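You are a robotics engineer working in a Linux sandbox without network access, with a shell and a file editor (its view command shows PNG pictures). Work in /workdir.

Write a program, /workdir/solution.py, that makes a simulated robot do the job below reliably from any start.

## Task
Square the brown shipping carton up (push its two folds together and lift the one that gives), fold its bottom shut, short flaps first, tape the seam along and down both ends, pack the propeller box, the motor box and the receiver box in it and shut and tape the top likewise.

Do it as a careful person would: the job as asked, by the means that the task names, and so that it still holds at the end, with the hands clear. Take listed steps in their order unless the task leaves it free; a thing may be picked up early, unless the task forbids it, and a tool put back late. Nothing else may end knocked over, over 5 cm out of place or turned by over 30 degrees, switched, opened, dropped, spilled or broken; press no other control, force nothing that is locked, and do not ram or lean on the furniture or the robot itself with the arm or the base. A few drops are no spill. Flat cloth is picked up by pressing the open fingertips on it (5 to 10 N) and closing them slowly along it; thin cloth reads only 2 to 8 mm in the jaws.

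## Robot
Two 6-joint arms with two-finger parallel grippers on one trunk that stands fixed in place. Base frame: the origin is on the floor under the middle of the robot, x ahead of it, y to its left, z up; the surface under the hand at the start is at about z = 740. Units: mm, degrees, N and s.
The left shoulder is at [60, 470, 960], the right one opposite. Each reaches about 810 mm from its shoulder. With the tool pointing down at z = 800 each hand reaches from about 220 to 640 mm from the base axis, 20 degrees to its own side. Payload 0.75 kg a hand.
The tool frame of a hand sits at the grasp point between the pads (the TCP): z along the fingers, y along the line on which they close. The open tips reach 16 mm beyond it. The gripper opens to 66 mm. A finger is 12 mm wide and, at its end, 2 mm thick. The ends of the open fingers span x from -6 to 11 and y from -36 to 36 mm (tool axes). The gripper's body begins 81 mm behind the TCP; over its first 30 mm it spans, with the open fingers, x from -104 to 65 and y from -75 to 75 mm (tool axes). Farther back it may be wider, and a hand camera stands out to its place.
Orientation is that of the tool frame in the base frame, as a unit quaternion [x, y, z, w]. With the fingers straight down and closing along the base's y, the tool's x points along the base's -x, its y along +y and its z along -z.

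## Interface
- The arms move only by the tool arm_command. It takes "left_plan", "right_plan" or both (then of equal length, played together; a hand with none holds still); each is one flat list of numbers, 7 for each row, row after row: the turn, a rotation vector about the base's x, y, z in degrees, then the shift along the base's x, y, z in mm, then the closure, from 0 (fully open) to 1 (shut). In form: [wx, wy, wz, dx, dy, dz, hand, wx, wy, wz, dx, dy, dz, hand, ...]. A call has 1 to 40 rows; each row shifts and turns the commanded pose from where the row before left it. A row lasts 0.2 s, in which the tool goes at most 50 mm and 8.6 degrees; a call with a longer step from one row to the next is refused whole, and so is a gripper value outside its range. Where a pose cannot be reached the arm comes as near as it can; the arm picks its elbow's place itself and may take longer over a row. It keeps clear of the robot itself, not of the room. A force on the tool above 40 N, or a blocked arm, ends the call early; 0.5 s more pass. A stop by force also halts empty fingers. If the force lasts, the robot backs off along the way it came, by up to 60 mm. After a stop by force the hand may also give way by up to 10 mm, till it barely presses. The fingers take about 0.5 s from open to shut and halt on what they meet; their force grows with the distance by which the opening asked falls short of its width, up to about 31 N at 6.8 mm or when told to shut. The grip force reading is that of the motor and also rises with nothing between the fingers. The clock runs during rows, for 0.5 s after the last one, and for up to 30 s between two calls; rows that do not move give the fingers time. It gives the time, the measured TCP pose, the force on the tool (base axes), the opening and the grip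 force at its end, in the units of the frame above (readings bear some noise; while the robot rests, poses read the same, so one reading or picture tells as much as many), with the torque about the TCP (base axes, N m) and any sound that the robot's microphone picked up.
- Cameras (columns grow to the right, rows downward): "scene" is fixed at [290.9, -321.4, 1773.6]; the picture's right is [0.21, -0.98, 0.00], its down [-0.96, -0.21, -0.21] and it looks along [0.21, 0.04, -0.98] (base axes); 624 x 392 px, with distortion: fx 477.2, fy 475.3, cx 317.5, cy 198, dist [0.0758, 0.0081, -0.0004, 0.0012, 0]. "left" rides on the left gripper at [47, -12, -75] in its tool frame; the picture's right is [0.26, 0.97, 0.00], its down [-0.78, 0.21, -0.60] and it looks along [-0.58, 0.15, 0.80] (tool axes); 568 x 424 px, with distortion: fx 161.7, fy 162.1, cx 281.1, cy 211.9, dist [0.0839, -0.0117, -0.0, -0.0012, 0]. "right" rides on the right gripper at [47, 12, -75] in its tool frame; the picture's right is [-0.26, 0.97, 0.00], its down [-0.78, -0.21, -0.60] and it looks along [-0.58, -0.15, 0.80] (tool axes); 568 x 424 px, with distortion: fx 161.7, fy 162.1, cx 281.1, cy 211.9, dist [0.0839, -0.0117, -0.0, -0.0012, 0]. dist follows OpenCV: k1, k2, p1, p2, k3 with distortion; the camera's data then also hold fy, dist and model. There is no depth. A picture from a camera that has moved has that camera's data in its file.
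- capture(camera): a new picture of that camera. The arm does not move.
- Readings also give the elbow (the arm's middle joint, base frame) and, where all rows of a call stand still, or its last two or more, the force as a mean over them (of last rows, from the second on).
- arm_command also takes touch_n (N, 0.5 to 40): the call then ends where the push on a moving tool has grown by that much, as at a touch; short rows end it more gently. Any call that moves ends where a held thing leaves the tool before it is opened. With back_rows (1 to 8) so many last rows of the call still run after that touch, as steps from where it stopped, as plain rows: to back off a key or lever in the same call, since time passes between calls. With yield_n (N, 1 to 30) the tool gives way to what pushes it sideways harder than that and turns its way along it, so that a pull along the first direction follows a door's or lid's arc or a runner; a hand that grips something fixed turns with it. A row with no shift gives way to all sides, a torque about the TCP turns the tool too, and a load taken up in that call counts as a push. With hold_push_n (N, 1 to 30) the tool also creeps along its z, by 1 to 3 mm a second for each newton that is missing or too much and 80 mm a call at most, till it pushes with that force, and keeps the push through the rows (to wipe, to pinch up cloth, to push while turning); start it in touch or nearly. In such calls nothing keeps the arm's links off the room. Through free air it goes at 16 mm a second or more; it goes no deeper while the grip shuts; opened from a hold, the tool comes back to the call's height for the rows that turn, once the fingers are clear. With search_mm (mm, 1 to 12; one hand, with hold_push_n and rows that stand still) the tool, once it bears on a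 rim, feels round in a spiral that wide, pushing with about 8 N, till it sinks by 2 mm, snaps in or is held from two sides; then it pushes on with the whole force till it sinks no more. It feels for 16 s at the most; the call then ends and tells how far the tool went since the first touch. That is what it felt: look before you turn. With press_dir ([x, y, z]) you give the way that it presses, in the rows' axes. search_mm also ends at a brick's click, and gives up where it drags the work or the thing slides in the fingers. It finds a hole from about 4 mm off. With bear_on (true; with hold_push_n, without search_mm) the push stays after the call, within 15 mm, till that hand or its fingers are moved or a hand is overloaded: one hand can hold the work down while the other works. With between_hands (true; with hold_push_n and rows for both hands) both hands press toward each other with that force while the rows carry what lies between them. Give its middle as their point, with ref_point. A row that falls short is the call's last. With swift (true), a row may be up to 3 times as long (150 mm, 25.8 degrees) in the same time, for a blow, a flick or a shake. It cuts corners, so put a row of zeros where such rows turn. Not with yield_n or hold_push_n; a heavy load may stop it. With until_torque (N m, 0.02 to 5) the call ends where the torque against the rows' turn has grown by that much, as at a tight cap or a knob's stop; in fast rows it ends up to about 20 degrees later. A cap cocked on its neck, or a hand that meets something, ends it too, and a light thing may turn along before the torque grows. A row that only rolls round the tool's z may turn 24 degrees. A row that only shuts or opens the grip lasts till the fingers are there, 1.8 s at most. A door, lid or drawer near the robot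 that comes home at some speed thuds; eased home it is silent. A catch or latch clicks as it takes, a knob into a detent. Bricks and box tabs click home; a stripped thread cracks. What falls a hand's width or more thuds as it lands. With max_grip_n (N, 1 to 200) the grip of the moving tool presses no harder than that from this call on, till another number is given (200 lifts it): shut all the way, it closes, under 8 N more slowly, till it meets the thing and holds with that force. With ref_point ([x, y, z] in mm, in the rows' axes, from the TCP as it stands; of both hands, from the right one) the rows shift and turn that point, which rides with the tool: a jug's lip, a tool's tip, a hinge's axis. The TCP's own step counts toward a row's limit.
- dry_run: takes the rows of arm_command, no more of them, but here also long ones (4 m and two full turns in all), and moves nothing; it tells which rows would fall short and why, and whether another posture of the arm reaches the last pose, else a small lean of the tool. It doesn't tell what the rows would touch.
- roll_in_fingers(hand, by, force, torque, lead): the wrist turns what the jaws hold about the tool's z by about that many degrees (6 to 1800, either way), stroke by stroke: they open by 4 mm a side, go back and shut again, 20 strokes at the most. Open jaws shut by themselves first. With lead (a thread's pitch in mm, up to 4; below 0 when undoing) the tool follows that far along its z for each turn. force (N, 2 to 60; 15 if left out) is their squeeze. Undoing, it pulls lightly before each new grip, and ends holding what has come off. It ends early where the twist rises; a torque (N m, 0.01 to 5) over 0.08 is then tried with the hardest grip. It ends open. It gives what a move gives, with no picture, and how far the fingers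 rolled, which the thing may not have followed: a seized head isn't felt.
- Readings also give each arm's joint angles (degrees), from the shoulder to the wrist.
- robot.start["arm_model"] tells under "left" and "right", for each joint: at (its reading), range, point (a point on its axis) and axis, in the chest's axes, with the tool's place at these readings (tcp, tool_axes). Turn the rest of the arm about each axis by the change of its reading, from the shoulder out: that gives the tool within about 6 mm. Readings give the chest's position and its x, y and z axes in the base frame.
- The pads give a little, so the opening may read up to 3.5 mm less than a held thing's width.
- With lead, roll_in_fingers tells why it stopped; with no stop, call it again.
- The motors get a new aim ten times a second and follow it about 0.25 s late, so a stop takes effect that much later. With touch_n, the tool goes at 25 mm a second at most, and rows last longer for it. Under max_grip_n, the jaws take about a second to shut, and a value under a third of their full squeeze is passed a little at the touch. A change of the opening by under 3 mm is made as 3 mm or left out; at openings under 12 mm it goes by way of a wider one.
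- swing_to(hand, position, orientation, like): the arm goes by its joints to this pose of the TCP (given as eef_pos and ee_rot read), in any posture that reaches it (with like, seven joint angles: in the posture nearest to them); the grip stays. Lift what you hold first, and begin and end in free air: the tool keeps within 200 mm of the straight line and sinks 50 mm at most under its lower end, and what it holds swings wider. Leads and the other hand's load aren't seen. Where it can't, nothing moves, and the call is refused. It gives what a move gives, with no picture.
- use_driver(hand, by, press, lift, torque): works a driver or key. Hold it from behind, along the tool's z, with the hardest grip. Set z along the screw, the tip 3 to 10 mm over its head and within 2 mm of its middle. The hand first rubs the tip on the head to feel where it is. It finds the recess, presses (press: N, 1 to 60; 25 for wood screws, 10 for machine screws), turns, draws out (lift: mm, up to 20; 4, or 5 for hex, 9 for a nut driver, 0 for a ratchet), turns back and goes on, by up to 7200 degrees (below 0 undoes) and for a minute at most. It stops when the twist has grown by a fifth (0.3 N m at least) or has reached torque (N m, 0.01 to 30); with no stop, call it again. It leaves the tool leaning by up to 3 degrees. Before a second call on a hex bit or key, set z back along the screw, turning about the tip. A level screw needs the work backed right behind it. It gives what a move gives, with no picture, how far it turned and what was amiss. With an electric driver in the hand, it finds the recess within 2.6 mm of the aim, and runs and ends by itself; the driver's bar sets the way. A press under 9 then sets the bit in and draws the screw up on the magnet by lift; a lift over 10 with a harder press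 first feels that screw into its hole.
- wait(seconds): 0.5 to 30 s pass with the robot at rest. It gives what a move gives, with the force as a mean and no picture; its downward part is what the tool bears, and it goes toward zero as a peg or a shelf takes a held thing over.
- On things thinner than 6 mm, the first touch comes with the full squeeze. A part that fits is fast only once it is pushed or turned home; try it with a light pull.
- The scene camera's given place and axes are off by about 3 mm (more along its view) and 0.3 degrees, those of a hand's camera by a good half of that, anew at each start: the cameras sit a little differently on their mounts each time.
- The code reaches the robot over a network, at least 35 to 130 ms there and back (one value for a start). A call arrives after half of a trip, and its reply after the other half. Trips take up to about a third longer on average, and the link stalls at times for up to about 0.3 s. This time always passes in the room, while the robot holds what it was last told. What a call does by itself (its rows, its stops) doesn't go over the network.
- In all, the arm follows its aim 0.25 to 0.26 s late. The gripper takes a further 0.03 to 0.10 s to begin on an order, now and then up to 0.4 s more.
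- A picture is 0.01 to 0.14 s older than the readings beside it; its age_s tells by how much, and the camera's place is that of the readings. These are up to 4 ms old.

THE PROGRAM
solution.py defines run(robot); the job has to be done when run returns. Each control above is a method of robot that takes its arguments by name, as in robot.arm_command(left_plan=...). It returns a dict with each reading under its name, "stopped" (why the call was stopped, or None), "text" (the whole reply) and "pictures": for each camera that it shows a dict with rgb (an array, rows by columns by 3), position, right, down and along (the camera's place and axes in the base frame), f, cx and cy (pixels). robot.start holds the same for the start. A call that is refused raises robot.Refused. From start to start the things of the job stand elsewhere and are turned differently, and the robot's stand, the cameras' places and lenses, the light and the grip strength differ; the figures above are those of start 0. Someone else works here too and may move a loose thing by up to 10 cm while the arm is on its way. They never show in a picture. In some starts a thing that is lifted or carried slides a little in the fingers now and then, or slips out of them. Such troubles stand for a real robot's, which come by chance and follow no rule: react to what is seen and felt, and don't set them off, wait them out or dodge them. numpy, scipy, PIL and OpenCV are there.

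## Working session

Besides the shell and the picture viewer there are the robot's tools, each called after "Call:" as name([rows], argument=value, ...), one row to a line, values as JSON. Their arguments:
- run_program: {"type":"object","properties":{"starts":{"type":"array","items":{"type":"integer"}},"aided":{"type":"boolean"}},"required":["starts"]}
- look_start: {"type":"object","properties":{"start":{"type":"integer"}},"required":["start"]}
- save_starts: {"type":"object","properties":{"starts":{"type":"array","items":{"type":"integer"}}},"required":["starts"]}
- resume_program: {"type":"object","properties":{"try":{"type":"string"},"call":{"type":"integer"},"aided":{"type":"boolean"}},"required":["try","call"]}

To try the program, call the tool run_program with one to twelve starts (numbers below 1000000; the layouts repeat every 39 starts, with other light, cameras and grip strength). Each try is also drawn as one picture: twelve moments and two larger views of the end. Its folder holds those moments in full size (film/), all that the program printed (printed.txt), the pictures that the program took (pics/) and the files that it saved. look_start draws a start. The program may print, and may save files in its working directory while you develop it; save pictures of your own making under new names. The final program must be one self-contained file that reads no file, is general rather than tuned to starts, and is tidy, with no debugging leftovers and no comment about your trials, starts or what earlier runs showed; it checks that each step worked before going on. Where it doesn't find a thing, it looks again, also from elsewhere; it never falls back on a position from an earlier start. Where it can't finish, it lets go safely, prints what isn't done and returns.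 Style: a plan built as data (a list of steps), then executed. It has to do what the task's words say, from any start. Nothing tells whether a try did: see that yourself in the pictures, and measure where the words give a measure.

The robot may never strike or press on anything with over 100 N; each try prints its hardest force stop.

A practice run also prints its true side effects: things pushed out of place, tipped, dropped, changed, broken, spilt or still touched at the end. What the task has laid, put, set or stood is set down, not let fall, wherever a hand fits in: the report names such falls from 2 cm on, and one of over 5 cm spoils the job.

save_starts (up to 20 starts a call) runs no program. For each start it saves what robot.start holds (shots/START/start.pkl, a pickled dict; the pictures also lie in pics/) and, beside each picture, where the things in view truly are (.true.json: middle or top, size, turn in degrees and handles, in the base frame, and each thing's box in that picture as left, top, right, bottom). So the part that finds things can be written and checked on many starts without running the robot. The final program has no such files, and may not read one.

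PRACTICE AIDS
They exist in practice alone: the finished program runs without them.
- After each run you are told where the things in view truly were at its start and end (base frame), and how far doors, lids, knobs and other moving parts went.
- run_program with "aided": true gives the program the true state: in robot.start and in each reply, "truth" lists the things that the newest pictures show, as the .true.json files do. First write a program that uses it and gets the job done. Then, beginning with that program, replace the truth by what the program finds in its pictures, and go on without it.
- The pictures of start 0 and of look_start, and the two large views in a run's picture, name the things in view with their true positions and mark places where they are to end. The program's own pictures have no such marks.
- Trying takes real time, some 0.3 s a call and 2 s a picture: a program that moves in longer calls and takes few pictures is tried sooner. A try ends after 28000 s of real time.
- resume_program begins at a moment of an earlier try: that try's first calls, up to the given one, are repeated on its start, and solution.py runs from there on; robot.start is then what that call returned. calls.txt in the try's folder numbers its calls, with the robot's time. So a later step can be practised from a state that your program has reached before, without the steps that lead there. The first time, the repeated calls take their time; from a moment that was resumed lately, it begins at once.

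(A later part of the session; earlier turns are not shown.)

```bash
cd /workdir; cat dev/eye.py
```

```text
from core import *  #D

LONG, SHORT, FLAP, BOARD = 240.0, 170.0, 86.5, 3.5
HINGE_LONG, HINGE_SHORT, TAPE = 50.5, 47.0, 48

# ---------------------------------------------------------------- pictures


class View:
    """A picture with its camera. axes: columns right, down, along."""

    def __init__(self, picture):
        self.rgb = A(picture["rgb"], np.float32)
        self.place = A(picture["position"], float)
        self.axes = Rotation.from_matrix(np.column_stack([picture[k] for k in ("right", "down", "along")])).as_matrix()
        self.lens = A([[picture["f"], 0, picture["cx"]], [0, picture["fy"], picture["cy"]], [0, 0, 1]])
        self.dist = A(picture["dist"], float)
        cast = np.log(cv2.blur(self.rgb, (3, 3)) + 8)
        cast -= cast.mean(2, keepdims=True)
        plain = cast[(self.rgb.min(2) > 70) & (self.rgb.max(2) < 245) & (np.ptp(cast, axis=2) < 0.3)]
        if len(plain) > 500:
            self.rgb /= np.exp(np.median(plain, 0))

    def pixels(self, points, error=np.zeros(6)):
        """Where points show, the camera being off by error (shift, then turn)."""
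        local = (points - self.place - error[:3]) @ turn(error[3:]) @ self.axes
        x, y = local[:, :2].T / np.maximum(local[:, 2], 1e-3)
        k1, k2, p1, p2, _ = self.dist
        r2 = np.minimum(x * x + y * y, 5.0)
        k = 1 + k1 * r2 + k2 * r2 * r2
        bent = np.column_stack([x * k + 2 * p1 * x * y + p2 * (r2 + 2 * x * x), y * k + p1 * (r2 + 2 * y * y) + 2 * p2 * x * y])
        return bent * self.lens[[0, 1], [0, 1]] + self.lens[:2, 2]

    def within(self, pixels, margin=0):
        return ((pixels >= margin) & (pixels <= A(self.rgb.shape[1::-1]) - 1 - margin)).all(-1)

    def sample(self, pixels, image=None):
        flat = pixels.reshape(len(pixels), -1, 2).astype(np.float32)
        values = cv2.remap(self.rgb if image is None else image, flat, None, cv2.INTER_LINEAR, borderMode=cv2.BORDER_REPLICATE)
        return values.reshape(*pixels.shape[:-1], -1)

    def shift(self, error):
        self.place, self.axes = self.place + error[:3], turn(error[3:]) @ self.axes

    def colours(self, grid):
        """What the picture shows at a grid of points; black where they lie outside it."""
        pixels = self.pixels(grid.reshape(-1, 3)).reshape(*grid.shape[:2], 2)
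        return self.sample(pixels) * self.within(pixels)[..., None]

    def plan(self, z, hiding=None):
        """The picture as a map of the plane at this height, on the points of MAP; black where solids hide it."""
        grid = np.dstack([MAP, np.full(MAP.shape[:2], z)])
        plan = self.colours(grid)
        if hiding is not None:
            plan[entry(hiding, self.place, grid.reshape(-1, 3) - self.place).reshape(MAP.shape[:2]) < 1] = 0
        return plan


CELL = 4
MAP = np.dstack(np.meshgrid(np.arange(80, 840, CELL), np.arange(-860, 560, CELL), indexing="ij")).astype(float)


def rectangle(place, length, width):
    """The cells of the map that lie within a rectangle."""
    return (abs((MAP - place[:2]) @ turn(Z * place[2])[:2, :2]) < [length / 2, width / 2]).all(2)


def best_rectangle(score, length, width, yaws):
    """Middle, yaw and worth of the rectangle that holds the most of a map's score and has the least round it."""
    reach = int(math.hypot(length, width) / 2 / CELL) + 4
    grid = CELL * np.dstack(np.mgrid[-reach:reach + 1, -reach:reach + 1])
    best = None, None, -1
    for yaw in yaws:
        beyond = (abs(grid @ turn(Z * yaw)[:2, :2]) - [length / 2, width / 2]).max(2)
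        inside, border = beyond < 0, (beyond > 2) & (beyond < 14)
        worth = cv2.filter2D(score.astype(np.float32), -1, inside / inside.sum() - 0.5 * border / border.sum(),
                             borderType=cv2.BORDER_CONSTANT)
        if worth.max() > best[2]:
            best = MAP.reshape(-1, 2)[worth.argmax()], yaw, worth.max()
    return best


def warmth(rgb):
    return (rgb[..., 0] - rgb[..., 2]) / (rgb[..., 0] + rgb[..., 2] + 40)


def brown(rgb):
    """1 for card, 0 for what is grey."""
    return np.clip(warmth(rgb) / 0.2, 0, 1.2)


def dark(rgb):
    return np.clip((120 - rgb.mean(-1)) / 60, 0, 1)


# A solid is an array of four rows: a corner and the three edges that leave it.

def entry(solids, origin, rays):
    """How far along each ray the first solid is met, in ray lengths."""
    inverses = np.linalg.inv(solids[:, 1:])
    start = np.einsum("si,sij->sj", origin - solids[:, 0], inverses)
    with np.errstate(divide="ignore", invalid="ignore"):
        pace = 1 / np.einsum("ri,sij->rsj", rays, inverses)
        low, high = -start * pace, (1 - start) * pace
    near, far = np.minimum(low, high).max(2), np.maximum(low, high).min(2)
    return np.where((near < far) & (far > 0), near, np.inf).min(1)


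def rim(solids, spacing):
    """Samples along the long edges of solids: which solid, the weights of its rows, and the edge's row."""
    samples = []
    for s, solid in enumerate(solids):
        for row in (1, 2, 3):
            count = round(norm(solid[row]) / spacing)
            for corner in ((0, 0), (0, 1), (1, 0), (1, 1)):
                samples += [(s, row, 1, *np.insert(A(corner, float), row - 1, (i + 0.5) / count)) for i in range(count)]
    samples = A(samples)
    return samples[:, 0].astype(int), samples[:, 2:], samples[:, 1].astype(int)


def block(*spans):
    """The solid between the given ends on x, y and z."""
    low, high = A(spans, float).T
    return np.vstack([low, np.diag(high - low)])


FURNITURE = A([block((-500, 172), (-900, 900), (0, 835)), block((-500, 1500), (-1500, 1500), (0, TABLE))])


def placed(solids, p, R):
    return solids @ R.T + p * A([[1], [0], [0], [0]])


def skin(solids, spacing=16):
    index, weights, _ = rim(solids, spacing)
    return np.einsum("ni,nij->nj", weights, solids[index])


def distance(points, solids):
    lengths = norm(solids[:, 1:], axis=2)
    local = np.einsum("psj,sij->psi", points[:, None] - solids[:, 0], solids[:, 1:] / lengths[..., None])
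    return norm(np.maximum(np.maximum(-local, local - lengths), 0), axis=2).min()


def seek(view, error, points, along, outward, colour, window, darkest=0.3):
    """Look across an edge, at each of its points, for where the colour ends: which were found, their pixels and normals."""
    pixels = view.pixels(points, error)
    tangent = view.pixels(points + along, error) - pixels
    tangent /= norm(tangent, axis=1, keepdims=True)
    normal = tangent[:, ::-1] * [1, -1]
    normal *= np.sign(((view.pixels(points + outward, error) - pixels) * normal).sum(1, keepdims=True))
    offsets = np.arange(-window - 3, window + 3.5, 0.5)
    across = pixels[:, None] + offsets[:, None] * normal[:, None]
    rgb = view.sample(across[:, :, None] + A([-3, -1, 1, 3])[:, None] * tangent[:, None, None]).mean(2)
    fit = colour(rgb)
    drop = (fit[:, 1:-11] + fit[:, 3:-9] - fit[:, 9:-3] - fit[:, 11:-1]) / 2
    best = (drop * (1 - 0.4 * (offsets[6:-6] / window) ** 2)).argmax(1)
    n = np.arange(len(points))
    near = rgb[n[:, None], best[:, None] + np.arange(13)]
    inner, outer = near[:, 1], near[:, 11]
    step = inner - outer
    share = ((near[:, 2:11] - outer[:, None]) * step[:, None]).sum(2) / ((step ** 2).sum(1)[:, None] + 1)
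    offset = offsets[best + 6] + (np.clip(share, 0, 1).sum(1) - 4.5) / 2
    good = (drop[n, best] > 0.4) & (outer.mean(1) >= darkest * inner.mean(1))
    return good, (pixels + offset[:, None] * normal)[good], normal[good]


def outline(view, error, solids, samples, colour, window, hiding=None):
    """Find the solids' outline in a picture: the samples found, their pixels and normals, and how many were sought."""
    index, weights, row = samples
    points = np.einsum("ni,nij->nj", weights, solids[index])
    along = solids[index, row] / norm(solids[index, row], axis=1, keepdims=True)
    origin = view.place + error[:3]
    rays = points - origin
    side = np.cross(rays, along)
    side *= 0.6 / np.maximum(norm(side, axis=1, keepdims=True), 1e-6)
    plus, minus = (np.isfinite(entry(solids, origin, rays + sign * side)) for sign in (1, -1))
    side[plus] *= -1
    pixels = view.pixels(points, error)
    ahead = rays @ view.axes[:, 2] > 0.4 * norm(rays, axis=1)
    keep = (plus != minus) & ahead & view.within(pixels, 4)
    keep &= ~np.isfinite(entry(solids, origin, rays + side * norm(rays, axis=1, keepdims=True) * 5 / view.lens[0, 0]))
    if hiding is not None:
        keep &= entry(hiding, origin, rays) > 1
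    keep = np.flatnonzero(keep)
    if not len(keep):
        return keep, np.zeros((0, 2)), np.zeros((0, 2)), 0
    good, seen, normal = seek(view, error, points[keep], along[keep], side[keep], colour, window)
    return keep[good], seen, normal, len(keep)


Fit = namedtuple("Fit", "values share errors edges")


def match(shape, guess, spread, views, colour=brown, windows=(14, 10, 6, 4, 3, 2), spacing=9, hiding=None):
    """Fit shape(values) to its outline in views, each given as (view, how far its camera may be off in mm and degrees).

    Returns the values, the cameras' errors and the share of the outline that fits."""
    count = len(guess)
    prior = np.r_[guess, np.zeros(6 * len(views))]
    sigma = np.r_[spread, np.repeat([doubt for _, *doubt in views], 3)] + 1e-6
    state, samples = prior.copy(), rim(shape(prior[:count]), spacing)
    for window in windows:
        errors, solids = state[count:].reshape(-1, 6), shape(state[:count])
        found = [outline(view, error, solids, samples, colour, window, hiding) for (view, *_), error in zip(views, errors)]

        def misses(x):
            solids = shape(x[:count])
            return np.concatenate([
                ((view.pixels(np.einsum("ni,nij->nj", samples[1][k], solids[samples[0][k]]), error) - seen) * normal).sum(1)
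                for (view, *_), error, (k, seen, normal, _) in zip(views, x[count:].reshape(-1, 6), found)])

        miss = misses(state)
        loose = np.flatnonzero(sigma > 1e-3)
        slopes = np.column_stack([(misses(state + 0.05 * np.eye(len(state))[i]) - miss) / 0.05 for i in loose])
        step = np.zeros(len(loose))
        for scale in np.geomspace(window, max(window / 6, 0.6), 6):
            weight = 1 / (1 + ((miss + slopes @ step) / scale) ** 2) ** 2 / (2 * max(scale, 1)) ** 2
            normal_matrix = (slopes.T * weight) @ slopes + np.diag(sigma[loose] ** -2)
            step = -np.linalg.solve(normal_matrix, slopes.T @ (weight * miss) + ((state - prior) / sigma ** 2)[loose])
        state[loose] += step
    miss = miss + slopes @ step
    edges = [(np.einsum("ni,nij->nj", samples[1][k], solids[samples[0][k]]), seen, normal) for k, seen, normal, _ in found]
    return Fit(state[:count], (abs(miss) < 0.6 * window).sum() / max(40, sum(f[3] for f in found)), state[count:].reshape(-1, 6), edges)


# ---------------------------------------------------------------- the carton

def carton_axes(yaw, rise=0):
    """Columns: along the front wall, bottom to top, front to back. rise lifts the bottom end."""
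    u = heading(yaw)
    return turn(-rise * u) @ np.column_stack([u, np.cross(Z, u), Z])


def carton(origin, axes, angle, bottom=(0, 0, 0, 0), top=(0, 0, 0, 0)):
    """The twelve boards. origin is the middle of the front wall's outer face; flaps: front, right, back, left, folded inward."""
    k, s = cs(angle)
    corners = A([[-120, 0, 0], [120, 0, 0], [120 + SHORT * k, 0, SHORT * s], [-120 + SHORT * k, 0, SHORT * s]]) + BOARD * Z
    boards = []
    for i, (start, end) in enumerate(zip(corners, np.roll(corners, -1, 0))):
        along, half = unit(end - start), (HINGE_LONG, HINGE_SHORT)[i % 2]
        inward = np.cross(along, Y)
        boards.append([start - half * Y, end - start, 2 * half * Y, -BOARD * inward])
        for sign, fold in ((-1, bottom[i]), (1, top[i])):
            k, s = cs(fold)
            boards.append([start + 3 * along + sign * half * Y, end - start - 6 * along,
                           FLAP * (sign * k * Y + s * inward), BOARD * (sign * s * Y - k * inward)])
    boards = A(boards) @ axes.T
    boards[:, 0] += origin
    return boards


def blank(values):
    x, y, yaw = values
    return carton(A([x, y, TABLE]), carton_axes(yaw), 2)


def standing(values, shut_below=False):
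    """The carton on end: its middle, yaw and wall angle, then the folds of the four flaps that point up."""
    x, y, yaw, angle, *flaps = values
    axes = carton_axes(yaw, 90)
    k, s = cs(angle)
    middle = A([x, y, TABLE + HINGE_LONG + (0 if shut_below else FLAP)])
    origin = middle - axes @ [SHORT / 2 * k, 0, SHORT / 2 * s + BOARD / 2]
    return carton(origin, axes, angle, flaps, [90 * shut_below] * 4)


def silhouette(view, solids):
    corners = solids[:, None, 0] + A(list(product((0, 1), repeat=3))) @ solids[:, 1:]
    mask = np.zeros(view.rgb.shape[:2], np.uint8)
    for points in view.pixels(corners.reshape(-1, 3)).reshape(-1, 8, 2).clip(-2000, 2000):
        cv2.fillConvexPoly(mask, cv2.convexHull(points.round().astype(np.int32)), 1)
    return mask > 0


def find_carton(view, guess, spread, shut_below):
    """Fit the standing carton to a picture; if it is not where it was guessed, breed better guesses by its silhouette."""
    def shape(values):
        return standing(values, shut_below)

    def fit(start):
        return match(shape, start, spread, [(view, 0, 0)], windows=(20, 14, 10, 6, 4, 3, 2))

    first = fit(guess)
    if first.share > 0.62:
        return first
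    tone, rng, brood = warmth(view.rgb), np.random.default_rng(0), guess[None]
    card = np.where((tone > 0.1) & (tone < 0.55), 1.0, -1.0 * (view.rgb.mean(2) > 60))
    for scale in np.geomspace(1, 0.06, 18):
        steps = scale * rng.normal(size=(100, 8)) * [60, 60, 25, 0 if shut_below else 20, 35, 35, 35, 35]
        brood = np.vstack([brood, brood[rng.integers(len(brood), size=100)] + steps * (rng.random((100, 8)) < 0.6)])
        brood[:, 3:] = brood[:, 3:].clip([25, -45, -10, -45, -10], [120, 90, 95, 90, 95])
        brood = A(sorted(brood, key=lambda v: abs(v - guess)[2:].sum() - card[silhouette(view, shape(v))].sum())[:8])
    return max(first, fit(brood[0]), key=lambda result: result.share)


def taped(view, start, along, across, length):
    """The share of a line on the carton that has the two edges of a tape on either side of it."""
    s, t = np.mgrid[0:length:2, -46:47][..., None]
    rgb = np.log(cv2.blur(view.colours(start + s * along + t * across), (3, 3)) + 10)
    step = rgb[:, 9:] - rgb[:, :-9]
    return ((step[:, :-TAPE] * step[:, TAPE:]).sum(2) < -0.005).mean(0).max()


# ---------------------------------------------------------------- the cameras

# Edges of the open fingers as the right hand's camera sees them (tool axes): from, to, outward.
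FINGER_EDGES = A([
    [[9.1, -36.8, 12.7], [13.8, -47.2, -10.7], X], [[-2.8, -33.4, 8.8], [-7.8, -33.3, -14.8], -X],
    [[9.9, 37.1, 9.9], [14.0, 46.8, -11.4], X], [[-2.0, 32.5, 5.2], [-4.6, 32.5, -23.1], -X],
    [[5.1, -33.2, 15.7], [2.2, -33.2, 15.7], Z], [[6.4, 32.5, 15.7], [2.8, 32.5, 15.7], Z]])


def gaps(view, error, points, seen, normal):
    return ((view.pixels(points, error) - seen) * normal).sum(1)


def mount_error(hand, shots):
    """How far a hand's camera sits from its given place (tool axes), by where the fingers show."""
    start, end, outward = np.tile(FINGER_EDGES * [1, -1 if hand == "left" else 1, 1], (7, 1, 1)).swapaxes(0, 1)
    points = start + np.repeat(np.linspace(0, 1, 7), len(FINGER_EDGES))[:, None] * (end - start)
    shift = np.zeros(3)
    for window in (10, 5, 3):
        found = []
        for view, q in shots:
            p, R = forward(hand, q)
            good, *edge = seek(view, np.r_[R @ shift, 0, 0, 0], p + points @ R.T, (end - start) @ R.T / 20, outward @ R.T, dark, window)
            found.append((view, R, p + points[good] @ R.T, *edge))
        shift = least_squares(
            lambda x: np.concatenate([gaps(view, np.r_[R @ x, 0, 0, 0], *edge) for view, R, *edge in found] + [x / 2]),
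            shift, loss="soft_l1", f_scale=0.5).x
    return shift


def joint_errors(scene, shots, flat):
    """The errors of both arms' joint readings and of the scene camera that make all views of the flat carton agree."""
    middle = A([*flat[:2], TABLE])
    found = [(None, scene, None, match(blank, flat, [0, 0, 0], [(scene, 1, 0.1)], windows=(3, 2)).edges[0])]
    for hand in HANDS:
        for view, q in shots[hand]:
            fit = match(blank, flat, [0, 0, 0], [(view, 15, 4)], windows=(30, 22, 14, 8, 5, 3, 2))
            if fit.share > 0.4:
                found.append((hand, view, q, fit.edges[0]))
    if min(sum(entry[0] == hand for entry in found) for hand in HANDS) < 3:
        raise Trouble("the hands' cameras do not make out the flat carton")
    spread = A([1.2, 0.6, 0.6, 2.5, 2.5, 2.5] * 2 + [3, 3, 4, 0.3, 0.3, 0.3] + [20, 20, 2])

    def misses(x):
        parts = [x / spread]
        for hand, view, q, (points, *edge) in found:
            error = x[12:18]
            if hand:
                (p0, R0), (p, R) = forward(hand, q), forward(hand, q + x[6 * HANDS.index(hand):][:6])
                error = np.r_[p + R @ R0.T @ (view.place - p0) - view.place, rotvec(R @ R0.T)]
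            moved = middle + (points - middle) @ turn(Z * x[20]).T + [x[18], x[19], 0]
            miss = gaps(view, error, moved, *edge)
            parts.append(np.arcsinh(2 * miss) / (8 if hand else 4))
        return np.concatenate(parts)

    result = least_squares(misses, np.zeros(len(spread)), max_nfev=40)
    print('   bundle', result.x, np.median(abs(np.sinh(result.fun[21:] * 8) / 2)), len(found))  #D
    return {"left": result.x[:6], "right": result.x[6:12], "scene": result.x[12:18]}


class Eyes:
    def __init__(self, robot, body):
        self.robot, self.body, self.scene_error, self.mounts = robot, body, np.zeros(6), {}
        for hand in HANDS:
            view, arm = View(robot.start["pictures"][hand]), body[hand]
            self.mounts[hand] = arm.R.T @ (view.place - arm.p), arm.R.T @ view.axes

    def look(self, camera="scene"):
        view = View(self.robot.capture(camera=camera)["pictures"][camera])
        if camera == "scene":
            view.shift(self.scene_error)
        else:
            arm, (place, axes) = self.body[camera], self.mounts[camera]
            view.place, view.axes = arm.p + arm.R @ place, arm.R @ axes
        return view

    def calibrate(self, scene, shots, flat):
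        for hand in HANDS:
            shift = mount_error(hand, shots[hand])
            self.mounts[hand] = self.mounts[hand][0] + shift, self.mounts[hand][1]
            for view, q in shots[hand]:
                view.place = view.place + forward(hand, q)[1] @ shift
        errors = joint_errors(scene, shots, flat)
        self.scene_error = self.scene_error + errors["scene"]
        for hand in HANDS:
            self.body[hand].correct(errors[hand])


def table_grey(plan, middle, radius):
    """How bright the bare table is round a place on a map."""
    cells = plan[(norm(MAP - middle, axis=2) < radius) & (np.ptp(plan, axis=2) < 20) & (plan.min(2) > 60)]
    return np.percentile(cells, 60) if len(cells) else 255


def find_blank(view):
    """x, y and yaw of the flat carton's front wall, or None."""
    plan = view.plan(TABLE + 10)
    tone, hidden = warmth(plan), plan.mean(2) < 0.7 * table_grey(plan, (450, 0), 300)
    card = (tone > 0.1) & (tone < 0.42)
    middle, yaw, worth = best_rectangle(np.maximum(card, 0.4 * hidden), LONG + SHORT, 274, range(-138, -41, 3))
    fit = match(blank, [*(middle - SHORT / 2 * heading(yaw)[:2]), yaw], [15, 15, 4], [(view, 0, 0)], windows=(10, 6, 4, 3, 2),
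                hiding=FURNITURE[:1])
    return fit.values if worth > 0.5 and fit.share > 0.35 else None


def table_edges(view):
    """The x of the table's near edge and the y of its left one, as far as a picture shows them."""
    light = view.plan(TABLE).mean(2)
    light = np.ma.masked_array(np.log(light + 10), light == 0)
    xs, ys = MAP[:, 0, 0], MAP[0, :, 1]

    def steps(rises):
        return (np.ma.median(rises, 1).filled(0) > 0.07) & (rises.count(1) > 35)

    near = steps((light[2:] - light[:-2])[:, (ys > -600) & (ys < 300)])
    left = steps((light[:, :-2] - light[:, 2:])[(xs > 300) & (xs < 740)].T)
    return xs[1:-1][near & (xs[1:-1] < 340)].max(initial=190), ys[1:-1][left & (ys[1:-1] > 270)].min(initial=400)


def find_leaflet(view):
    """The middle and the yaw of the leaflet's foot, or None."""
    plan = view.plan(TABLE)
    neutral, light = np.ptp(plan, axis=2) < 0.17 * plan.mean(2), plan[..., 0]
    ahead = np.max([np.roll(light, cells, 0) for cells in (2, 3, 4)], 0)
    step = neutral & np.roll(neutral, 3, 0) & (light > 1.07 * ahead) & (ahead > 0.7 * table_grey(plan, (450, 0), 300))
    middle, yaw, worth = best_rectangle(step & (MAP[..., 0] > 450), 420, 9, range(-115, -64, 2))
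    return A([middle[0] - 2.5 * CELL, middle[1], yaw]) if worth > 0.12 else None


def leaflet(foot):
    return placed(A([[[-215, 0, 0], [430, 0, 0], [0, 193, 265], [0, 53, -38.6]]]), at(foot, TABLE), turn(Z * foot[2]))


# ---------------------------------------------------------------- the boxes

Kind = namedtuple("Kind", "size hue faintest")
BOXES = {"propeller box": Kind((140, 45, 35), (10, -1, -9), 0.34), "motor box": Kind((90, 48, 40), (-3, -1, 4), 0.08),
         "receiver box": Kind((100, 55, 30), (-4, 5, -1), 0.08)}


def tint(rgb, hue):
    """How strongly colours show a hue."""
    grey, hue = rgb.mean(-1, keepdims=True), unit(hue)
    chroma = (rgb - grey) / (grey + 25)
    return chroma @ hue - norm(np.cross(chroma, hue), axis=-1)


def parcel(size):
    """A box in its own axes, from the middle of its underside."""
    return A([block(*((-0.5, 0.5), (-0.5, 0.5), (0, 1)) * A(size)[:, None])])


def lying(size, place):
    return placed(parcel(size), at(place, TABLE), turn(Z * place[2]))


def paint(kind, grey):
    """What counts as a box's surface: its hue, or print and glare that are brighter than the table's grey."""
    return lambda rgb: np.clip(np.maximum(tint(rgb, kind.hue) / 0.2, (rgb.min(-1) / grey - 1.12) / 0.2), 0, 1)


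def find_box(kind, view, last, hiding):
    """x, y and yaw of a box, or None. It is sought round where it was last, then all over the table."""
    length, width, height = kind.size
    plan = view.plan(TABLE + height, hiding)
    colour = paint(kind, table_grey(plan, (450, 100) if last is None else last[:2], 220))
    strong = np.clip((tint(plan, kind.hue) - kind.faintest) / 0.1, 0, 1).astype(np.float32)
    score = (cv2.morphologyEx(strong, cv2.MORPH_CLOSE, np.ones((5, 5))) + colour(plan)) / 2 + 0.2 * (plan.max(2) == 0)
    regions = [MAP[..., 1] > -350] if last is None else [norm(MAP - last[:2], axis=2) < length / 2 + 130, MAP[..., 1] > -350]

    def fitted(guess):
        scale = view.lens[0, 0] / norm(view.place - at(guess, TABLE + height))
        fit = match(lambda place: lying(kind.size, place), guess, [15, 15, 10], [(view, 0, 0)],
                    paint(kind, table_grey(plan, guess[:2], 130)), [max(2, round(scale * mm)) for mm in (24, 18, 12, 8, 5, 4)], spacing=5)
        top = rectangle(fit.values, length - 6, width - 6) & (plan.max(2) > 0)
        if top.sum() * CELL ** 2 < 0.35 * length * width or strong[top].mean() < 0.06:
            return 0, guess
        print('      cand', fit.values, round(fit.share, 2), strong[top].mean().round(2), score[top].mean().round(2))  #D
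        return fit.share * min(1, score[top].mean() / 0.5), fit.values

    found = [(0, None)] if last is None else [fitted(last)]
    for region in regions:
        for _ in range(2):
            middle, yaw, worth = best_rectangle(score * region, length, width, range(0, 180, 8))
            if worth > 0.2:
                found.append(fitted(A([*middle, yaw])))
            share, place = max(found, key=lambda result: result[0])
            if share > 0.8:
                return place
            region = region & ~rectangle([*middle, yaw], length + 40, width + 40)
    return place if share > 0.5 else None


def inside_shares(view, kind, place, spot):
    """How much of a box's top shows in the carton by its colour, and how much of the spot meant for it is not bare card."""
    length, width, height = kind.size
    plan, inside = view.plan(TABLE + spot[2] + height), rectangle(place, LONG, SHORT)
    under = rectangle(A([*(at(place, 0) + turn(Z * place[2]) @ spot)[:2], place[2]]), width - 12, length - 12)
    light = np.log(plan + 8) - np.median(np.log(plan + 8)[inside], 0)
    unlike = (plan.max(2) > 70) & ((np.ptp(light, axis=2) > 0.15) | (light.mean(2) > 0.35))
    coloured = unlike & (tint(plan, kind.hue) > kind.faintest + 0.08)
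    print('    inside', round((coloured & inside).sum() * CELL ** 2 / (length * width), 2), round(unlike[under].mean(), 2))  #D
    return (coloured & inside).sum() * CELL ** 2 / (length * width), unlike[under].mean()


# ---------------------------------------------------------------- the tape gun

ROLL, ROLLER = A([37.5, 7.5, 0]), A([141.5, -50.5, 0])
RIM, HUB, FACE, GUN_HEIGHT = 55.0, 37.0, 24.0, TABLE + 29


def orange(rgb):
    r, g, b = np.moveaxis(rgb, -1, 0)
    return np.clip(np.minimum(g - b, 1.5 * (r - g)) / (r + 20) / 0.22, 0, 1)


def red(rgb):
    r, g, b = np.moveaxis(rgb, -1, 0)
    return np.clip((r - g - abs(g - b)) / (r + 20) / 0.35, 0, 1)


def gun_edges(eye):
    """Edges of the tape gun seen from a place, in its own axes: (points, along, outward, colour) for each kind."""
    radial = A([heading(a) for a in range(0, 360, 6)])
    round_, toward = np.cross(Z, radial), (eye - ROLL) * [1, 1, 0]
    far = radial @ toward < RIM
    edges = [(ROLL + FACE * Z + HUB * radial, round_, -radial, orange),
             ((ROLL + FACE * Z + RIM * radial)[far], round_[far], radial[far], orange)]
    for side in (1, -1):
        if norm(toward) > RIM + 10:
            out = heading(bearing(toward) + side * math.degrees(math.acos(RIM / norm(toward))))
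            edges.append((ROLL + RIM * out + np.outer(np.arange(-18, 20, 4), Z), Z, out, orange))
        corner = A([0, -17.3 + side * 10, 15.5]) if side * (eye[1] + 17) < 12 else A([0, -17 + side * 11.5, -14])
        edges.append((corner + np.outer(np.r_[-48:-28:3, -145:-50:12], X), X, side * Y, red))
    edges.append((A([-25.5, -17, 16]) + np.outer([-6, -3, 0, 3, 6], Y), Y, X, red))
    return edges


def match_gun(view, pose, values, spread, windows):
    """Fit pose(values), the gun's place and axes, to a picture. Returns the values and how much of the hub's rim fits."""
    for window in windows:
        p, R = pose(values)
        found = []
        for points, along, outward, colour in gun_edges(R.T @ (view.place - p)):
            world = p + points @ R.T
            keep = view.within(view.pixels(world), 3) & ((world - view.place) @ view.axes[:, 2] > 20)
            along, outward = (np.broadcast_to(v, points.shape)[keep] @ R.T / 2 for v in (along, outward))
            good, *edge = seek(view, np.zeros(6), world[keep], along, outward, colour, window, 0) if keep.any() else (keep[:0], *np.zeros((2, 0, 2)))
            found.append((points[keep][good], *edge))
        points, seen, normal = map(np.concatenate, zip(*found))

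        def misses(x):
            p, R = pose(x)
            return gaps(view, np.zeros(6), p + points @ R.T, seen, normal)

        scale = max(window / 4, 0.7)
        values = least_squares(lambda x: np.r_[np.arcsinh(misses(x) / scale), x / spread], values, max_nfev=12).x
    return values, (abs(misses(values)[:len(found[0][0])]) < 1.2).sum() / 60


def find_gun(view):
    """x, y and yaw of the tape gun as it lies on the table, and how well it fits."""
    plan = view.plan(GUN_HEIGHT + FACE)
    hub, _, worth = best_rectangle(cv2.erode(red(plan), np.ones((3, 3))), 50, 50, [0])
    handle = red(view.plan(GUN_HEIGHT + 10)).astype(np.float32)

    def cover(yaw):
        points = hub + ((np.outer(np.arange(-145, -30, 8), X) - 17 * Y - ROLL) @ turn(Z * yaw).T)[:, :2]
        return view.sample((points - MAP[0, 0])[:, ::-1] / CELL, handle).mean()

    yaws = np.arange(-90, 91, 2)
    covers = A([cover(yaw) for yaw in yaws])
    yaw = np.median(yaws[covers >= 0.9 * covers.max()])
    guess = A([*(hub - (turn(Z * yaw) @ ROLL)[:2]), yaw])
    if worth < 0.3 or covers.max() < 0.3:
        return guess, 0
    change, share = match_gun(view, lambda x: (at(guess + x, GUN_HEIGHT), turn(Z * (guess + x)[2])), np.zeros(3), A([10, 10, 6]), (10, 6, 3, 2))
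    return guess + change, share
```

```bash
cd /workdir; sed -n 1,480p dev/job.py
```

```text
from eye import *  #D
# ---------------------------------------------------------------- poses and ways

SIDE = {"left": 1, "right": -1}
AWAY = {hand: (A([240, 440 * SIDE[hand], 1050.0]), leaning(X, 10, Y)) for hand in HANDS}
BOX_LOOKOUTS = [(290, 190), (400, 220), (270, 90), (300, 330)]
GUN_LOOKOUTS = [(290, -570), (330, -400), (330, -700)]
CARTON_LOOKOUTS = [(270, -230), (380, -330)]
INSIDE_LOOKOUTS = [(340, 40), (390, 70)]


def lookout(x, y):
    """A pose from which a hand's camera looks down on the table."""
    return A([x, y, 1000.0]), leaning(X, -20, Y), 0


def survey_poses(hand, middle, gaze, count=5):
    """Poses on the hand's own side that show it the flat carton, with the wrist set as differently as may be."""
    rng, options = np.random.default_rng(0), []
    while len(options) < 40:
        p = rng.uniform([250, 140, 900], [390, 240, 990]) * [1, SIDE[hand], 1] + max(middle[1], -230) * Y
        toward = turn(Z * rng.uniform(-60, 60)) @ level(middle - SHOULDER[hand])
        R = leaning(toward, rng.uniform(0, 55), turn(Z * rng.uniform(-100, 100)) @ np.cross(Z, toward))
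        if R @ gaze @ unit(middle - p) > 0.87 and ease(hand, p, R) > 12:
            options.append((inverse(hand, p, R), p, R))
    chosen = options[:1]
    while len(chosen) < count:
        chosen.append(max(options, key=lambda o: min(norm((o[0] - c[0]) * [2, 2, 2, 1, 2, 0.7]) for c in chosen)))
    return [pose[1:] for pose in sorted(chosen, key=lambda c: c[0][5])]


def pressing(spot, yaw, lean, width=SPAN):
    """Pose in which both fingertips stand on a spot, leaning toward a bearing."""
    R = leaning(heading(yaw), lean, heading(yaw + 90))
    return at(spot - TIP * R[:, 2], spot[2] + lowest(R, width)), R, 1 - width / SPAN


def reaching(hand, spot, width=SPAN, yaw=None):
    """The pose for pressing on a spot that leans away from the shoulder no more than the reach asks."""
    yaw = bearing(spot - SHOULDER[hand]) if yaw is None else yaw
    return max((pressing(spot, yaw, lean, width) for lean in range(0, 65, 5)), key=lambda pose: min(ease(hand, *pose[:2]), 12))


# Where along the carton the hands pinch its long bottom flaps, how far from the crease, and how they are fanned there.
BACK_AT, FRONT_AT, PINCH, BACK_FAN, FRONT_FAN = 175, 88, 78, 4, 28


def flap_grip(hinge, axes, outward, bend, fan, reach):
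    """Pose for pinching a long bottom flap; outward is +1 for the back one and -1 for the front one."""
    u, n, h = axes.T
    k, s = cs(bend)
    along, normal = -k * n + outward * s * h, s * n + outward * k * h
    k, s = cs(fan)
    return hinge + reach * along, tool(-k * along - outward * s * u, -normal)


HAND_BODY = A([block((-28, 28), (-69, 69), (-81, -60)), block((-35, 35), (-78, 78), (-105, -81)),
               block((-104, -30), (-22, 22), (-145, -100)), block((35, 65), (-27, 27), (-100, -65)),
               block((-32, 32), (-35, 35), (-215, -105))])
FINGERS = A([block((-8, 12), (-42, 42), (-20, 16)), block((-22, 22), (-60, 60), (-60, -20))])
HAND_SKIN = skin(HAND_BODY)


def room(hand, p, R, solids):
    """How well a pose keeps clear of the arm's limits and the hand's body of the solids; below 0 it won't do."""
    worth = ease(hand, p, R)
    if worth < 0:
        return worth
    return min(worth, distance(p + HAND_SKIN @ R.T, np.concatenate([solids, FURNITURE])) - 6)


def limb(hand, q, load):
    """The solids of a forearm and its hand with what it holds."""
    p, R = forward(hand, q)
    forearm = A([block((-30, 30), (-30, 30), (-FOREARM, 0))])
    return np.concatenate([placed(np.concatenate([HAND_BODY, FINGERS, *load]), p, R),
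                           placed(forearm, p - HAND * R[:, 2], turn(Z * q[0]) @ turn(Y * (q[1] + q[2])))])


def route(hand, start, end, load, solids):
    """Joint angles to pass through so that the arm gets from start to end clear of the solids."""
    index, weights, _ = rim(limb(hand, start, load), 30)

    def gap(q):
        return distance(np.einsum("ni,nij->nj", weights, limb(hand, q, load)[index]), solids)

    def clear(a, b, need=30):
        count = int(abs((b - a) * [1, 1, 1, 0.6, 0.6, 0.3]).max() / 2.5) + 2
        for q in rng.permutation(np.linspace(a, b, count)):
            if gap(q) < min(need, *(0.8 * g + norm((q - e)[:5]) / 3 for e, g in ends)):
                return False
        return True

    rng, ends = np.random.default_rng(0), [(q, gap(q)) for q in (start, end)]
    if clear(start, end):
        return [end]
    for need, spread in product((30, 12), np.linspace(0.3, 2.5, 300)):
        vias = np.linspace(start, end, 4)[1:3] + spread * (rng.normal(size=(2, 6)) * 7 + rng.normal(size=6) * 10 - [0, 12, 0, 0, 0, 0])
        way = [start, *vias, end]
        if all(q[4] > 15 and ease(hand, *forward(hand, q)) > 0 for q in vias) and all(clear(a, b, need) for a, b in zip(way, way[1:])):
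            return way[1:]
    raise Trouble(f"the {hand} hand finds no free way")


def wall_lookouts(hand, mount, spot, outward, solids):
    """Poses, the best first, in which a hand's camera sees a spot on a wall above its fingers."""
    place, axes = mount
    options = []
    for swing, rise, reach, roll in product((0, -25, 25, -50, 50), (20, 35, 50), (140, 190), range(0, 360, 30)):
        back = -slant(bearing(-outward) + swing, 90 - rise)
        R = turn(roll * back) @ tool(-back, Z) @ tool(axes @ [0, -0.5, 1], Y).T
        eye = spot + reach * back
        p = eye - R @ place
        if ease(hand, p, R) > 10 and entry(solids, eye, A([spot + 4 * outward - 20 * Z - eye]))[0] > 1:
            free = distance(skin(limb(hand, inverse(hand, p, R), []), 30), solids)
            if free > 15:
                options.append((min(free, 30) + 15 * back @ outward, p, R))
    return [option[1:] for option in sorted(options, key=lambda option: -option[0])]


def slant(yaw, lean):
    k, s = cs(lean)
    return s * heading(yaw) - k * Z


GUN_GRIP = A([-53, -18, -6.0])
GUN_TOOL = tool(slant(0, 50), -Y)
GUN = A([block((-154, -24), (-29, -5), (-18, 18)), block((-18, 93), (-48, 63), (-29, 25)), block((93, 154), (-63, -15), (-29, 25))])


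def gun_way(place, spin):
    """Over the gun, at its handle, and up with it; the hand is turned by spin about the handle."""
    p, axes = at(place, GUN_HEIGHT - 7) + turn(Z * place[2]) @ [GUN_GRIP[0] + 1, -17, 0], turn(Z * (place[2] + spin))
    return [(p + axes @ [ahead, 0, up], axes @ tool(slant(0, lean), -Y)) for ahead, up, lean in (
        (-20, 90, 35), (0, 0, 35), (5, 50, 35), (20, 100, 42), (60, 200, 54))]


def easy_gun_way(place):
    """The way to the gun with the least spin that keeps the forearm's roll within its range."""
    for spin in range(0, 27, 3):
        way = gun_way(place, spin)
        if all(ease("right", *pose) > 5 and inverse("right", *pose)[3] > 0 for pose in way):
            return way
    raise Trouble("the tape gun lies where the right hand cannot take it")


def gun_pose(roller, travel, pitch, grip=GUN_GRIP, hand=GUN_TOOL):
    k, s = cs(pitch)
    axes = np.column_stack([-k * travel - s * Z, k * Z - s * travel, np.cross(Z, travel)])
    return roller + axes @ (grip - ROLLER), axes @ hand


# The roller's way over the carton: along the seam, above the top, the gun's pitch, the push along and the push up.
START_WALL = [(-135, -43, 88, 6, 0), (-135, -26, 84, 6, 0), (-135, -8, 76, 5, 0), (-133, 6, 68, 2.5, 0),
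              (-116, 14, 61, 1.5, 0), (-106, 9, 60, 2, -5), (-94, 9, 60, 3, -10), (-90, 9, 60, 0, -3)]
SEAM = [(-80, 9, 52, 3, -10), (-50, 9, 42, 3, -10), (-15, 9, 38, 3, -10), (20, 9, 36, 3, -10), (55, 9, 34, 3, -10),
        (84, 9, 31, 3, -9), (99, 10, 29, 3, -6), (110, 11, 27, 2, -3)]
END_WALL = [(126, 9, 25, 0, -2), (137, 0, 23, -1, -1), (137, -10, 22, -5, -1), (135, -25, 22, -7, -1), (135, -39, 22, -7, -1)]
CUT = [(135, -38, 34, -7, 0), (135, -38, 45, -7, 0), (138, -38, 56, -7, 0), (143, -38, 68, -6, 0)]


def wall_grips(place, height, roll, push=0, gap=0):
    """Both hands' open fingertips on the long walls, rolled about the line between them."""
    across, grips = heading(place[2] + 90), {}
    for hand, side in SIDE.items():
        inward = side * across
        R = turn(roll * across) @ tool(inward, np.cross(inward, Z)) @ turn(-9 * cs(roll)[0] * Y)
        grips[hand] = at(place, height) - (SHORT / 2 + BOARD + gap) * inward - R @ [3.5, 0, TIP], R, 0, push * inward
    return grips


def box_grip(foot, yaw, size, lean, along):
    """Pose for holding a box whose underside's middle is at foot; the camera is on the side away from yaw."""
    axes = turn(Z * yaw)
    return foot + axes @ [along, 0, size[2] - 8], axes @ tool(slant(0, lean), Y)


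def drags(hand, size, place):
    """Ways to draw a box toward the left shoulder, by its end or from behind: first and last pose, closure, pull, merit."""
    foot = at(place, TABLE)
    home, out = bearing(SHOULDER["left"] - foot), level(foot - SHOULDER[hand])
    for yaw, lean in product((place[2], place[2] + 180), (20, 30, 40, 45, 50)):
        p, R = box_grip(foot, yaw, size, lean, 22 - size[0] / 2)
        for swing, length in product((0, 25, 50), (60, 110)):
            pull = length * heading(home + swing)
            yield (p, R), (p + pull, R), 0, pull, 3
        R, end = (leaning(out, angle, np.cross(Z, out)) for angle in (lean, lean - 18))
        normal = heading(yaw + 90)
        beyond, pull = size[1] / 2 + 15 + 8 * (R[:, 2] @ normal) / -R[2, 2], -85 * normal
        for along in (-34, -17, 0, 17, 34):
            tips = foot + along * heading(yaw) + beyond * normal + (size[2] - 8) * Z
            yield (tips - R @ [3.5, 0, TIP], R), (tips + pull - 6 * Z - end @ [3.5, 0, TIP], end), 0.9, pull, -abs(along) / 10


# The boxes go across the middle of the carton, two below and one on top, so that the short flaps can swing past them.
# For each: the hand's lean and how far from the box's middle it holds, then the box's way (along, across, up).
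PACKING = {"receiver box": ((14, 31), [(-10, -20, 205), (-25, -24, 50), (-25, -24, 7)]),
           "propeller box": ((25, 46), [(12, 0, 205), (33, 3, 60), (33, 7, 12), (24.5, 7, 8)]),
           "motor box": ((15, 20), [(4, -10, 205), (4, -10, 65), (4, -10, 41)])}
PLAIN_GRIPS = [(10, 0), (0, 0), (20, 0), (30, 0), (30, -20)]


def apart(a, b, period=360):
    """How far two places differ, a degree counting as 2 mm."""
    return math.hypot(*(a[:2] - b[:2]), 2 * wrap(a[2] - b[2], period))


def together(stages):
    return {hand: [stage[hand] for stage in stages] for hand in HANDS}


# Where both hands reach the carton for each kind of work, and how that place moves with each mm the table stands farther off.
STATIONS = {"flat": ((431, 35, -88), (1, 0)), "short flaps": ((352, 30, -131), (0.5, 0.6)), "seam": ((370, -100, 160), (0.8, 0)),
            "turning": ((400, -30, 180), (0.3, 0)), "packing": ((380, 0, 180), (0.6, 0))}
NUDGE = 42


# ---------------------------------------------------------------- the job

class Job:
    """What is known of the scene, the steps of the work and their checks."""

    def __init__(self, robot):
        self.robot, self.body = robot, Body(robot)
        self.eyes = Eyes(robot, self.body)
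        self.flat = self.carton = self.gun = self.leaflet = None  # where the things were last seen
        self.boxes, self.parked = {}, set()
        self.loads = {hand: [] for hand in HANDS}  # the solids that each hand carries, in its axes
        self.held = self.put = self.gun_home = self.edges = self.top = None
        self.upright, self.ahead, self.nudged, self.drift, self.slip = False, 0, 0, 0, np.zeros(6)

    def station(self, name):
        place, drift = STATIONS[name]
        place = place + self.ahead * A([*drift, 0])
        if self.carton is not None:
            place[2] = self.carton[2] + wrap(place[2] - self.carton[2])
        return place

    def rim_middle(self):
        return at(self.carton, TABLE + 2 * HINGE_LONG + (0 if self.upright else FLAP))

    def fixtures(self):
        return FURNITURE if self.leaflet is None else np.concatenate([FURNITURE, leaflet(self.leaflet)])

    def obstacles(self, but=None):
        parts = [self.fixtures()]
        if self.flat is not None:
            parts.append(blank(self.flat) if self.carton is None else standing(self.carton, self.upright))
        parts += [lying(BOXES[name].size, place) for name, place in self.boxes.items() if name != but]
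        if self.gun is not None and not self.loads["right"]:
            parts.append(placed(GUN, at(self.gun, GUN_HEIGHT), turn(Z * self.gun[2])))
        return np.concatenate(parts)

    def travel(self, within=9, **goals):
        """Take the hands to far poses, one after the other, round whatever is in the way."""
        body = self.body
        for hand, (p, R, *rest) in goals.items():
            other = HANDS[hand == "left"]
            solids = np.concatenate([self.obstacles(), limb(other, body[other].q, self.loads[other])])
            way = route(hand, body[hand].aim, body[hand].solve(p, R, None), self.loads[hand], solids)
            body.go(**{hand: [(*forward(hand, q), *rest[:1]) for q in way]}, by_joints=True, within=within)

    def withdraw(self, *hands):
        """Take hands out of the way and out of the scene camera's view."""
        self.travel(**{hand: AWAY[hand] for hand in hands if norm(self.body[hand].p - AWAY[hand][0]) > 40}, within=99)

    def recover(self):
        """After trouble: ease off, get clear, and set down whatever is still held."""
        body = self.body
        for hand in HANDS:
            arm = body[hand]
            if arm.width < 12:
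                self.unload(hand)
            grip = None if self.loads[hand] else max(0, 1 - (arm.width + 22) / SPAN)
            ways = [(arm.p, arm.R, grip, NO_PUSH)], [(arm.p + 50 * Z - 25 * arm.R[:, 2],)], [(arm.p + 50 * Z,)]
            for way in ways:
                with suppress(Trouble):
                    body.move(**{hand: way}, speed=12, hold=2)
                    if way is not ways[0]:
                        break
        if self.loads["left"]:
            self.set_down()
        if self.loads["right"]:
            self.return_gun()
        self.withdraw(*HANDS)

    def unload(self, hand):
        self.loads[hand], self.body[hand].weight, self.body[hand].point = [], (NO_PUSH, NO_PUSH), NO_PUSH

    # ------------------------------------------------------------ looking

    def views(self, first, hand, places):
        """Pictures to search in, each taken only if the ones before didn't do: from where a hand is, then from elsewhere."""
        if first:
            yield self.eyes.look(first)
        self.withdraw(*(h for h in HANDS if not self.loads[h] and not self.body[h].push.any()))
        yield self.eyes.look()
        for place in places:
            self.travel(**{hand: lookout(*place)}, within=99)
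            yield self.eyes.look(hand)

    def see_blank(self):
        for view in self.views(None, "right", CARTON_LOOKOUTS):
            place = find_blank(view)
            print('   blank', place, self.robot.truth.get('c', {}).get('centre'), self.robot.truth.get('c', {}).get('yaw'))  #D
            if place is not None:
                self.flat = place
                return place
        raise Trouble("the flat carton is not in sight")

    def see_carton(self, spread=(20, 20, 8, 10, 8, 8, 8, 8)):
        for view in self.views(None, "right", CARTON_LOOKOUTS):
            fit = find_carton(view, self.carton, spread, self.upright)
            print('   carton', fit.values, round(fit.share, 2))  #D
            if fit.share > 0.5:
                self.carton = fit.values
                return fit.values
        raise Trouble("the carton does not stand as it should")

    def see_box(self, name, hand, *first):
        for view in chain(first, self.views(hand, "left", BOX_LOOKOUTS)):
            place = find_box(BOXES[name], view, self.boxes.get(name), self.fixtures())
            print('   box', name, place, [self.robot.truth.get(name, {}).get(k) for k in ('centre', 'yaw')])  #D
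            if place is not None:
                self.boxes[name] = place
                return place
        raise Trouble(f"the {name} is not in sight")

    def see_gun(self, hand, *first):
        for view in chain(first, self.views(hand, "right", GUN_LOOKOUTS)):
            place, share = find_gun(view)
            print('   gun', place, round(share, 2), [self.robot.truth.get('red tape gun', {}).get(k) for k in ('centre', 'yaw')])  #D
            if share > 0.4:
                self.gun = place
                return place
        raise Trouble("the tape gun is not in sight")

    def calibrate(self):
        """Show the flat carton to all cameras, to learn how far the readings of the joints are off."""
        body, eyes = self.body, self.eyes
        body.go(**AWAY, by_joints=True, within=99)
        flat, scene = self.see_blank(), eyes.look()
        middle = at(flat, TABLE) + SHORT / 2 * heading(flat[2])
        shots = {hand: [] for hand in HANDS}
        for left, right in zip(*(survey_poses(hand, middle, eyes.mounts[hand][1][:, 2]) for hand in HANDS)):
            body.go(left=left, right=right, by_joints=True, within=99)
            for hand in HANDS:
                shots[hand].append((eyes.look(hand), body[hand].q))
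        eyes.calibrate(scene, shots, flat)

    def survey(self):
        body, eyes = self.body, self.eyes
        body.go(left=lookout(*BOX_LOOKOUTS[0]), right=lookout(*GUN_LOOKOUTS[0]), by_joints=True, within=99)
        left, right = eyes.look("left"), eyes.look("right")
        body.go(**AWAY, by_joints=True, within=99)
        scene = eyes.look()
        near, side = np.transpose([table_edges(view) for view in (scene, left, right)])
        self.edges, self.leaflet = (np.median(near), min(side[:2])), find_leaflet(scene)
        self.ahead = np.clip(self.edges[0] - 260, 0, 40)
        print('   edges', near, side, 'leaflet', self.leaflet)  #D
        self.see_blank()
        self.see_gun(None, right, scene)
        for name in BOXES:
            self.see_box(name, None, scene, left)

    def cramped(self):
        """By how much the leaflet's foot stands nearer than the flat carton's far edge will lie."""
        if self.leaflet is None:
            return 0
        foot = at(self.leaflet, 0) + np.outer(np.linspace(-215, 215, 44), heading(self.leaflet[2]))
        return max(0, STATIONS["flat"][0][0] + self.ahead + 144 - foot[foot[:, 1] > -260, 0].min(initial=999))

    def make_room(self):
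        """Ease the leaflet back, by well under 5 cm and only once, where it leaves too little room."""
        body, way = self.body, min(self.cramped() - 8, NUDGE - self.nudged)
        if way > 6:
            back = heading(self.leaflet[2] + 90)
            p, R, grip = pressing(at(self.leaflet, TABLE + 22) + 12 * back, self.leaflet[2] + 90, 20)
            self.travel(right=(p - 20 * back + 40 * Z, R, grip), within=5)
            body.go(right=(p - 12 * back,), speed=12)
            self.nudged += way
            body.move(right=(p + way * back,), speed=5)
            body.move(right=body.shift("right", 40 * Z - 20 * back), speed=15)
            self.leaflet[:2] += way * back[:2]
            self.withdraw("right")
            seen = find_leaflet(self.eyes.look())
            print('   leaflet', self.leaflet, seen, self.robot.truth.get('leaflet'))  #D
            if seen is not None:
                self.leaflet = seen

    def roomy(self):
        return self.cramped() < 40

    # ------------------------------------------------------------ boxes

    def draw_near(self, name):
        """Drag a box that lies too far off to be lifted."""
        body, size, place = self.body, BOXES[name].size, self.boxes[name]
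        solids, away = self.obstacles(name), at(place, 960) - SHOULDER["left"]
        others, options = skin(solids[2:]), []
        for hand in HANDS:
            for first, last, grip, pull, merit in drags(hand, size, place):
                gain, free = norm(away) - norm(away + pull), min(room(hand, *first, solids), room(hand, *last, solids), 10)
                if gain > 30 and free > 1:
                    crowded = max(0, 15 - distance(others, lying(size, place + pull)))
                    options.append((free + merit + gain / 15 - crowded, hand, first, last, grip, pull))
        if not options:
            raise Trouble(f"the {name} is out of reach")
        _, hand, (p, R), (end, end_axes), grip, pull = max(options, key=lambda option: option[0])
        print('   drag', hand, _, grip, pull)  #D
        self.travel(**{hand: (p + 60 * Z, R, 0)}, within=5)
        seen = self.see_box(name, hand)
        if apart(place, seen, 180) < 20 and norm(body[hand].p - p) < 80:
            off = at(seen - place, 0)
            body.go(**{hand: (p + off + 28 * Z, R, grip)}, speed=15, within=2)
            body.go(**{hand: (p + off,)}, speed=8, within=4)
            body.move(**{hand: (None, None, grip or 1)}, hold=2)
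            body.move(**{hand: (end + off, end_axes)}, speed=12)
            body.move(**{hand: body.shift(hand, -0.1 * pull if grip else 0, grip)}, hold=2)
            body.move(**{hand: body.shift(hand, 60 * Z)}, speed=15)
            self.boxes[name] = seen + pull
            self.withdraw(hand)
            self.see_box(name, None)

    def grip_for(self, name, grips):
        """The best of these grips that the left hand can get on a box as it lies: yaw, lean and where along it. Or None."""
        place, size, solids = self.boxes[name], BOXES[name].size, self.obstacles(name)
        worth, *grip = max((min(room("left", *box_grip(at(place, TABLE), yaw, size, *grip), solids), 14) - rank, yaw, *grip)
                           for yaw in (place[2], place[2] + 180) for rank, grip in enumerate(grips))
        return grip if worth > 3 else None

    def pick(self, name, grips):
        """Take a box up with the left hand."""
        body, size = self.body, BOXES[name].size
        if name not in self.boxes:
            self.see_box(name, None)
        for _ in range(8):
            place, choice = self.boxes[name], self.grip_for(name, grips)
            if choice is None:
                (self.park if self.grip_for(name, PLAIN_GRIPS) else self.draw_near)(name)
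                continue
            yaw, *grip = choice
            p, R = box_grip(at(place, TABLE), yaw, size, *grip)
            self.travel(left=(p + 70 * Z, R, 0), within=5)
            seen = self.see_box(name, "left")
            if apart(place, seen, 180) < 20 and norm(body["left"].p - p) < 90:
                break
        else:
            raise Trouble(f"the left hand finds no grip on the {name}")
        foot, yaw = at(seen, TABLE), yaw + wrap(seen[2] - place[2], 180)
        p, R = box_grip(foot, yaw, size, *grip)
        body.go(left=(p + 30 * Z, R), speed=18, within=2)
        body.go(left=(p,), speed=10, within=99)
        if body["left"].p[2] > p[2] + 9:
            raise Trouble(f"the fingers came down on the {name}")
        body.move(left=(None, None, 1), hold=2)
        if abs(body["left"].width - size[1]) > 6:
            raise Trouble(f"the fingers missed the {name}")
        self.loads["left"] = [placed(parcel(size), R.T @ (foot - p), R.T @ turn(Z * yaw))]
        self.held = name, grip
        del self.boxes[name]
        body.move(left=(p + 70 * Z,), speed=18)

    def release(self):
        """Let go of a box that has been set down, and lift the hand off it."""
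        body, (name, _) = self.body, self.held
        if body["left"].width < BOXES[name].size[1] - 6:
            raise Trouble(f"the {name} is no longer in the fingers")
        body.move(left=(None, None, 0), hold=2)
        self.unload("left")
        body.move(left=body.shift("left", 70 * Z), speed=18)

    def set_down(self):
        """Set the box in the hand down at the table's left end, clear of the work."""
        body, (name, grip) = self.body, self.held
        size, (near, side), solids = BOXES[name].size, self.edges, self.obstacles()
        start, row, others = max(near + 10, 235), min(side - 40, 290), skin(solids[2:])
        places = [A([x, y, 0]) for x in np.arange(start + size[0] / 2, 640, 5) for y in np.arange(row, side - 39, 10)]
        for place in sorted(places, key=lambda place: place[0] + 4 * place[1]):
            poses = [box_grip(at(place, TABLE), 0, size, *way) for way in (grip, PACKING[name][0])]
```

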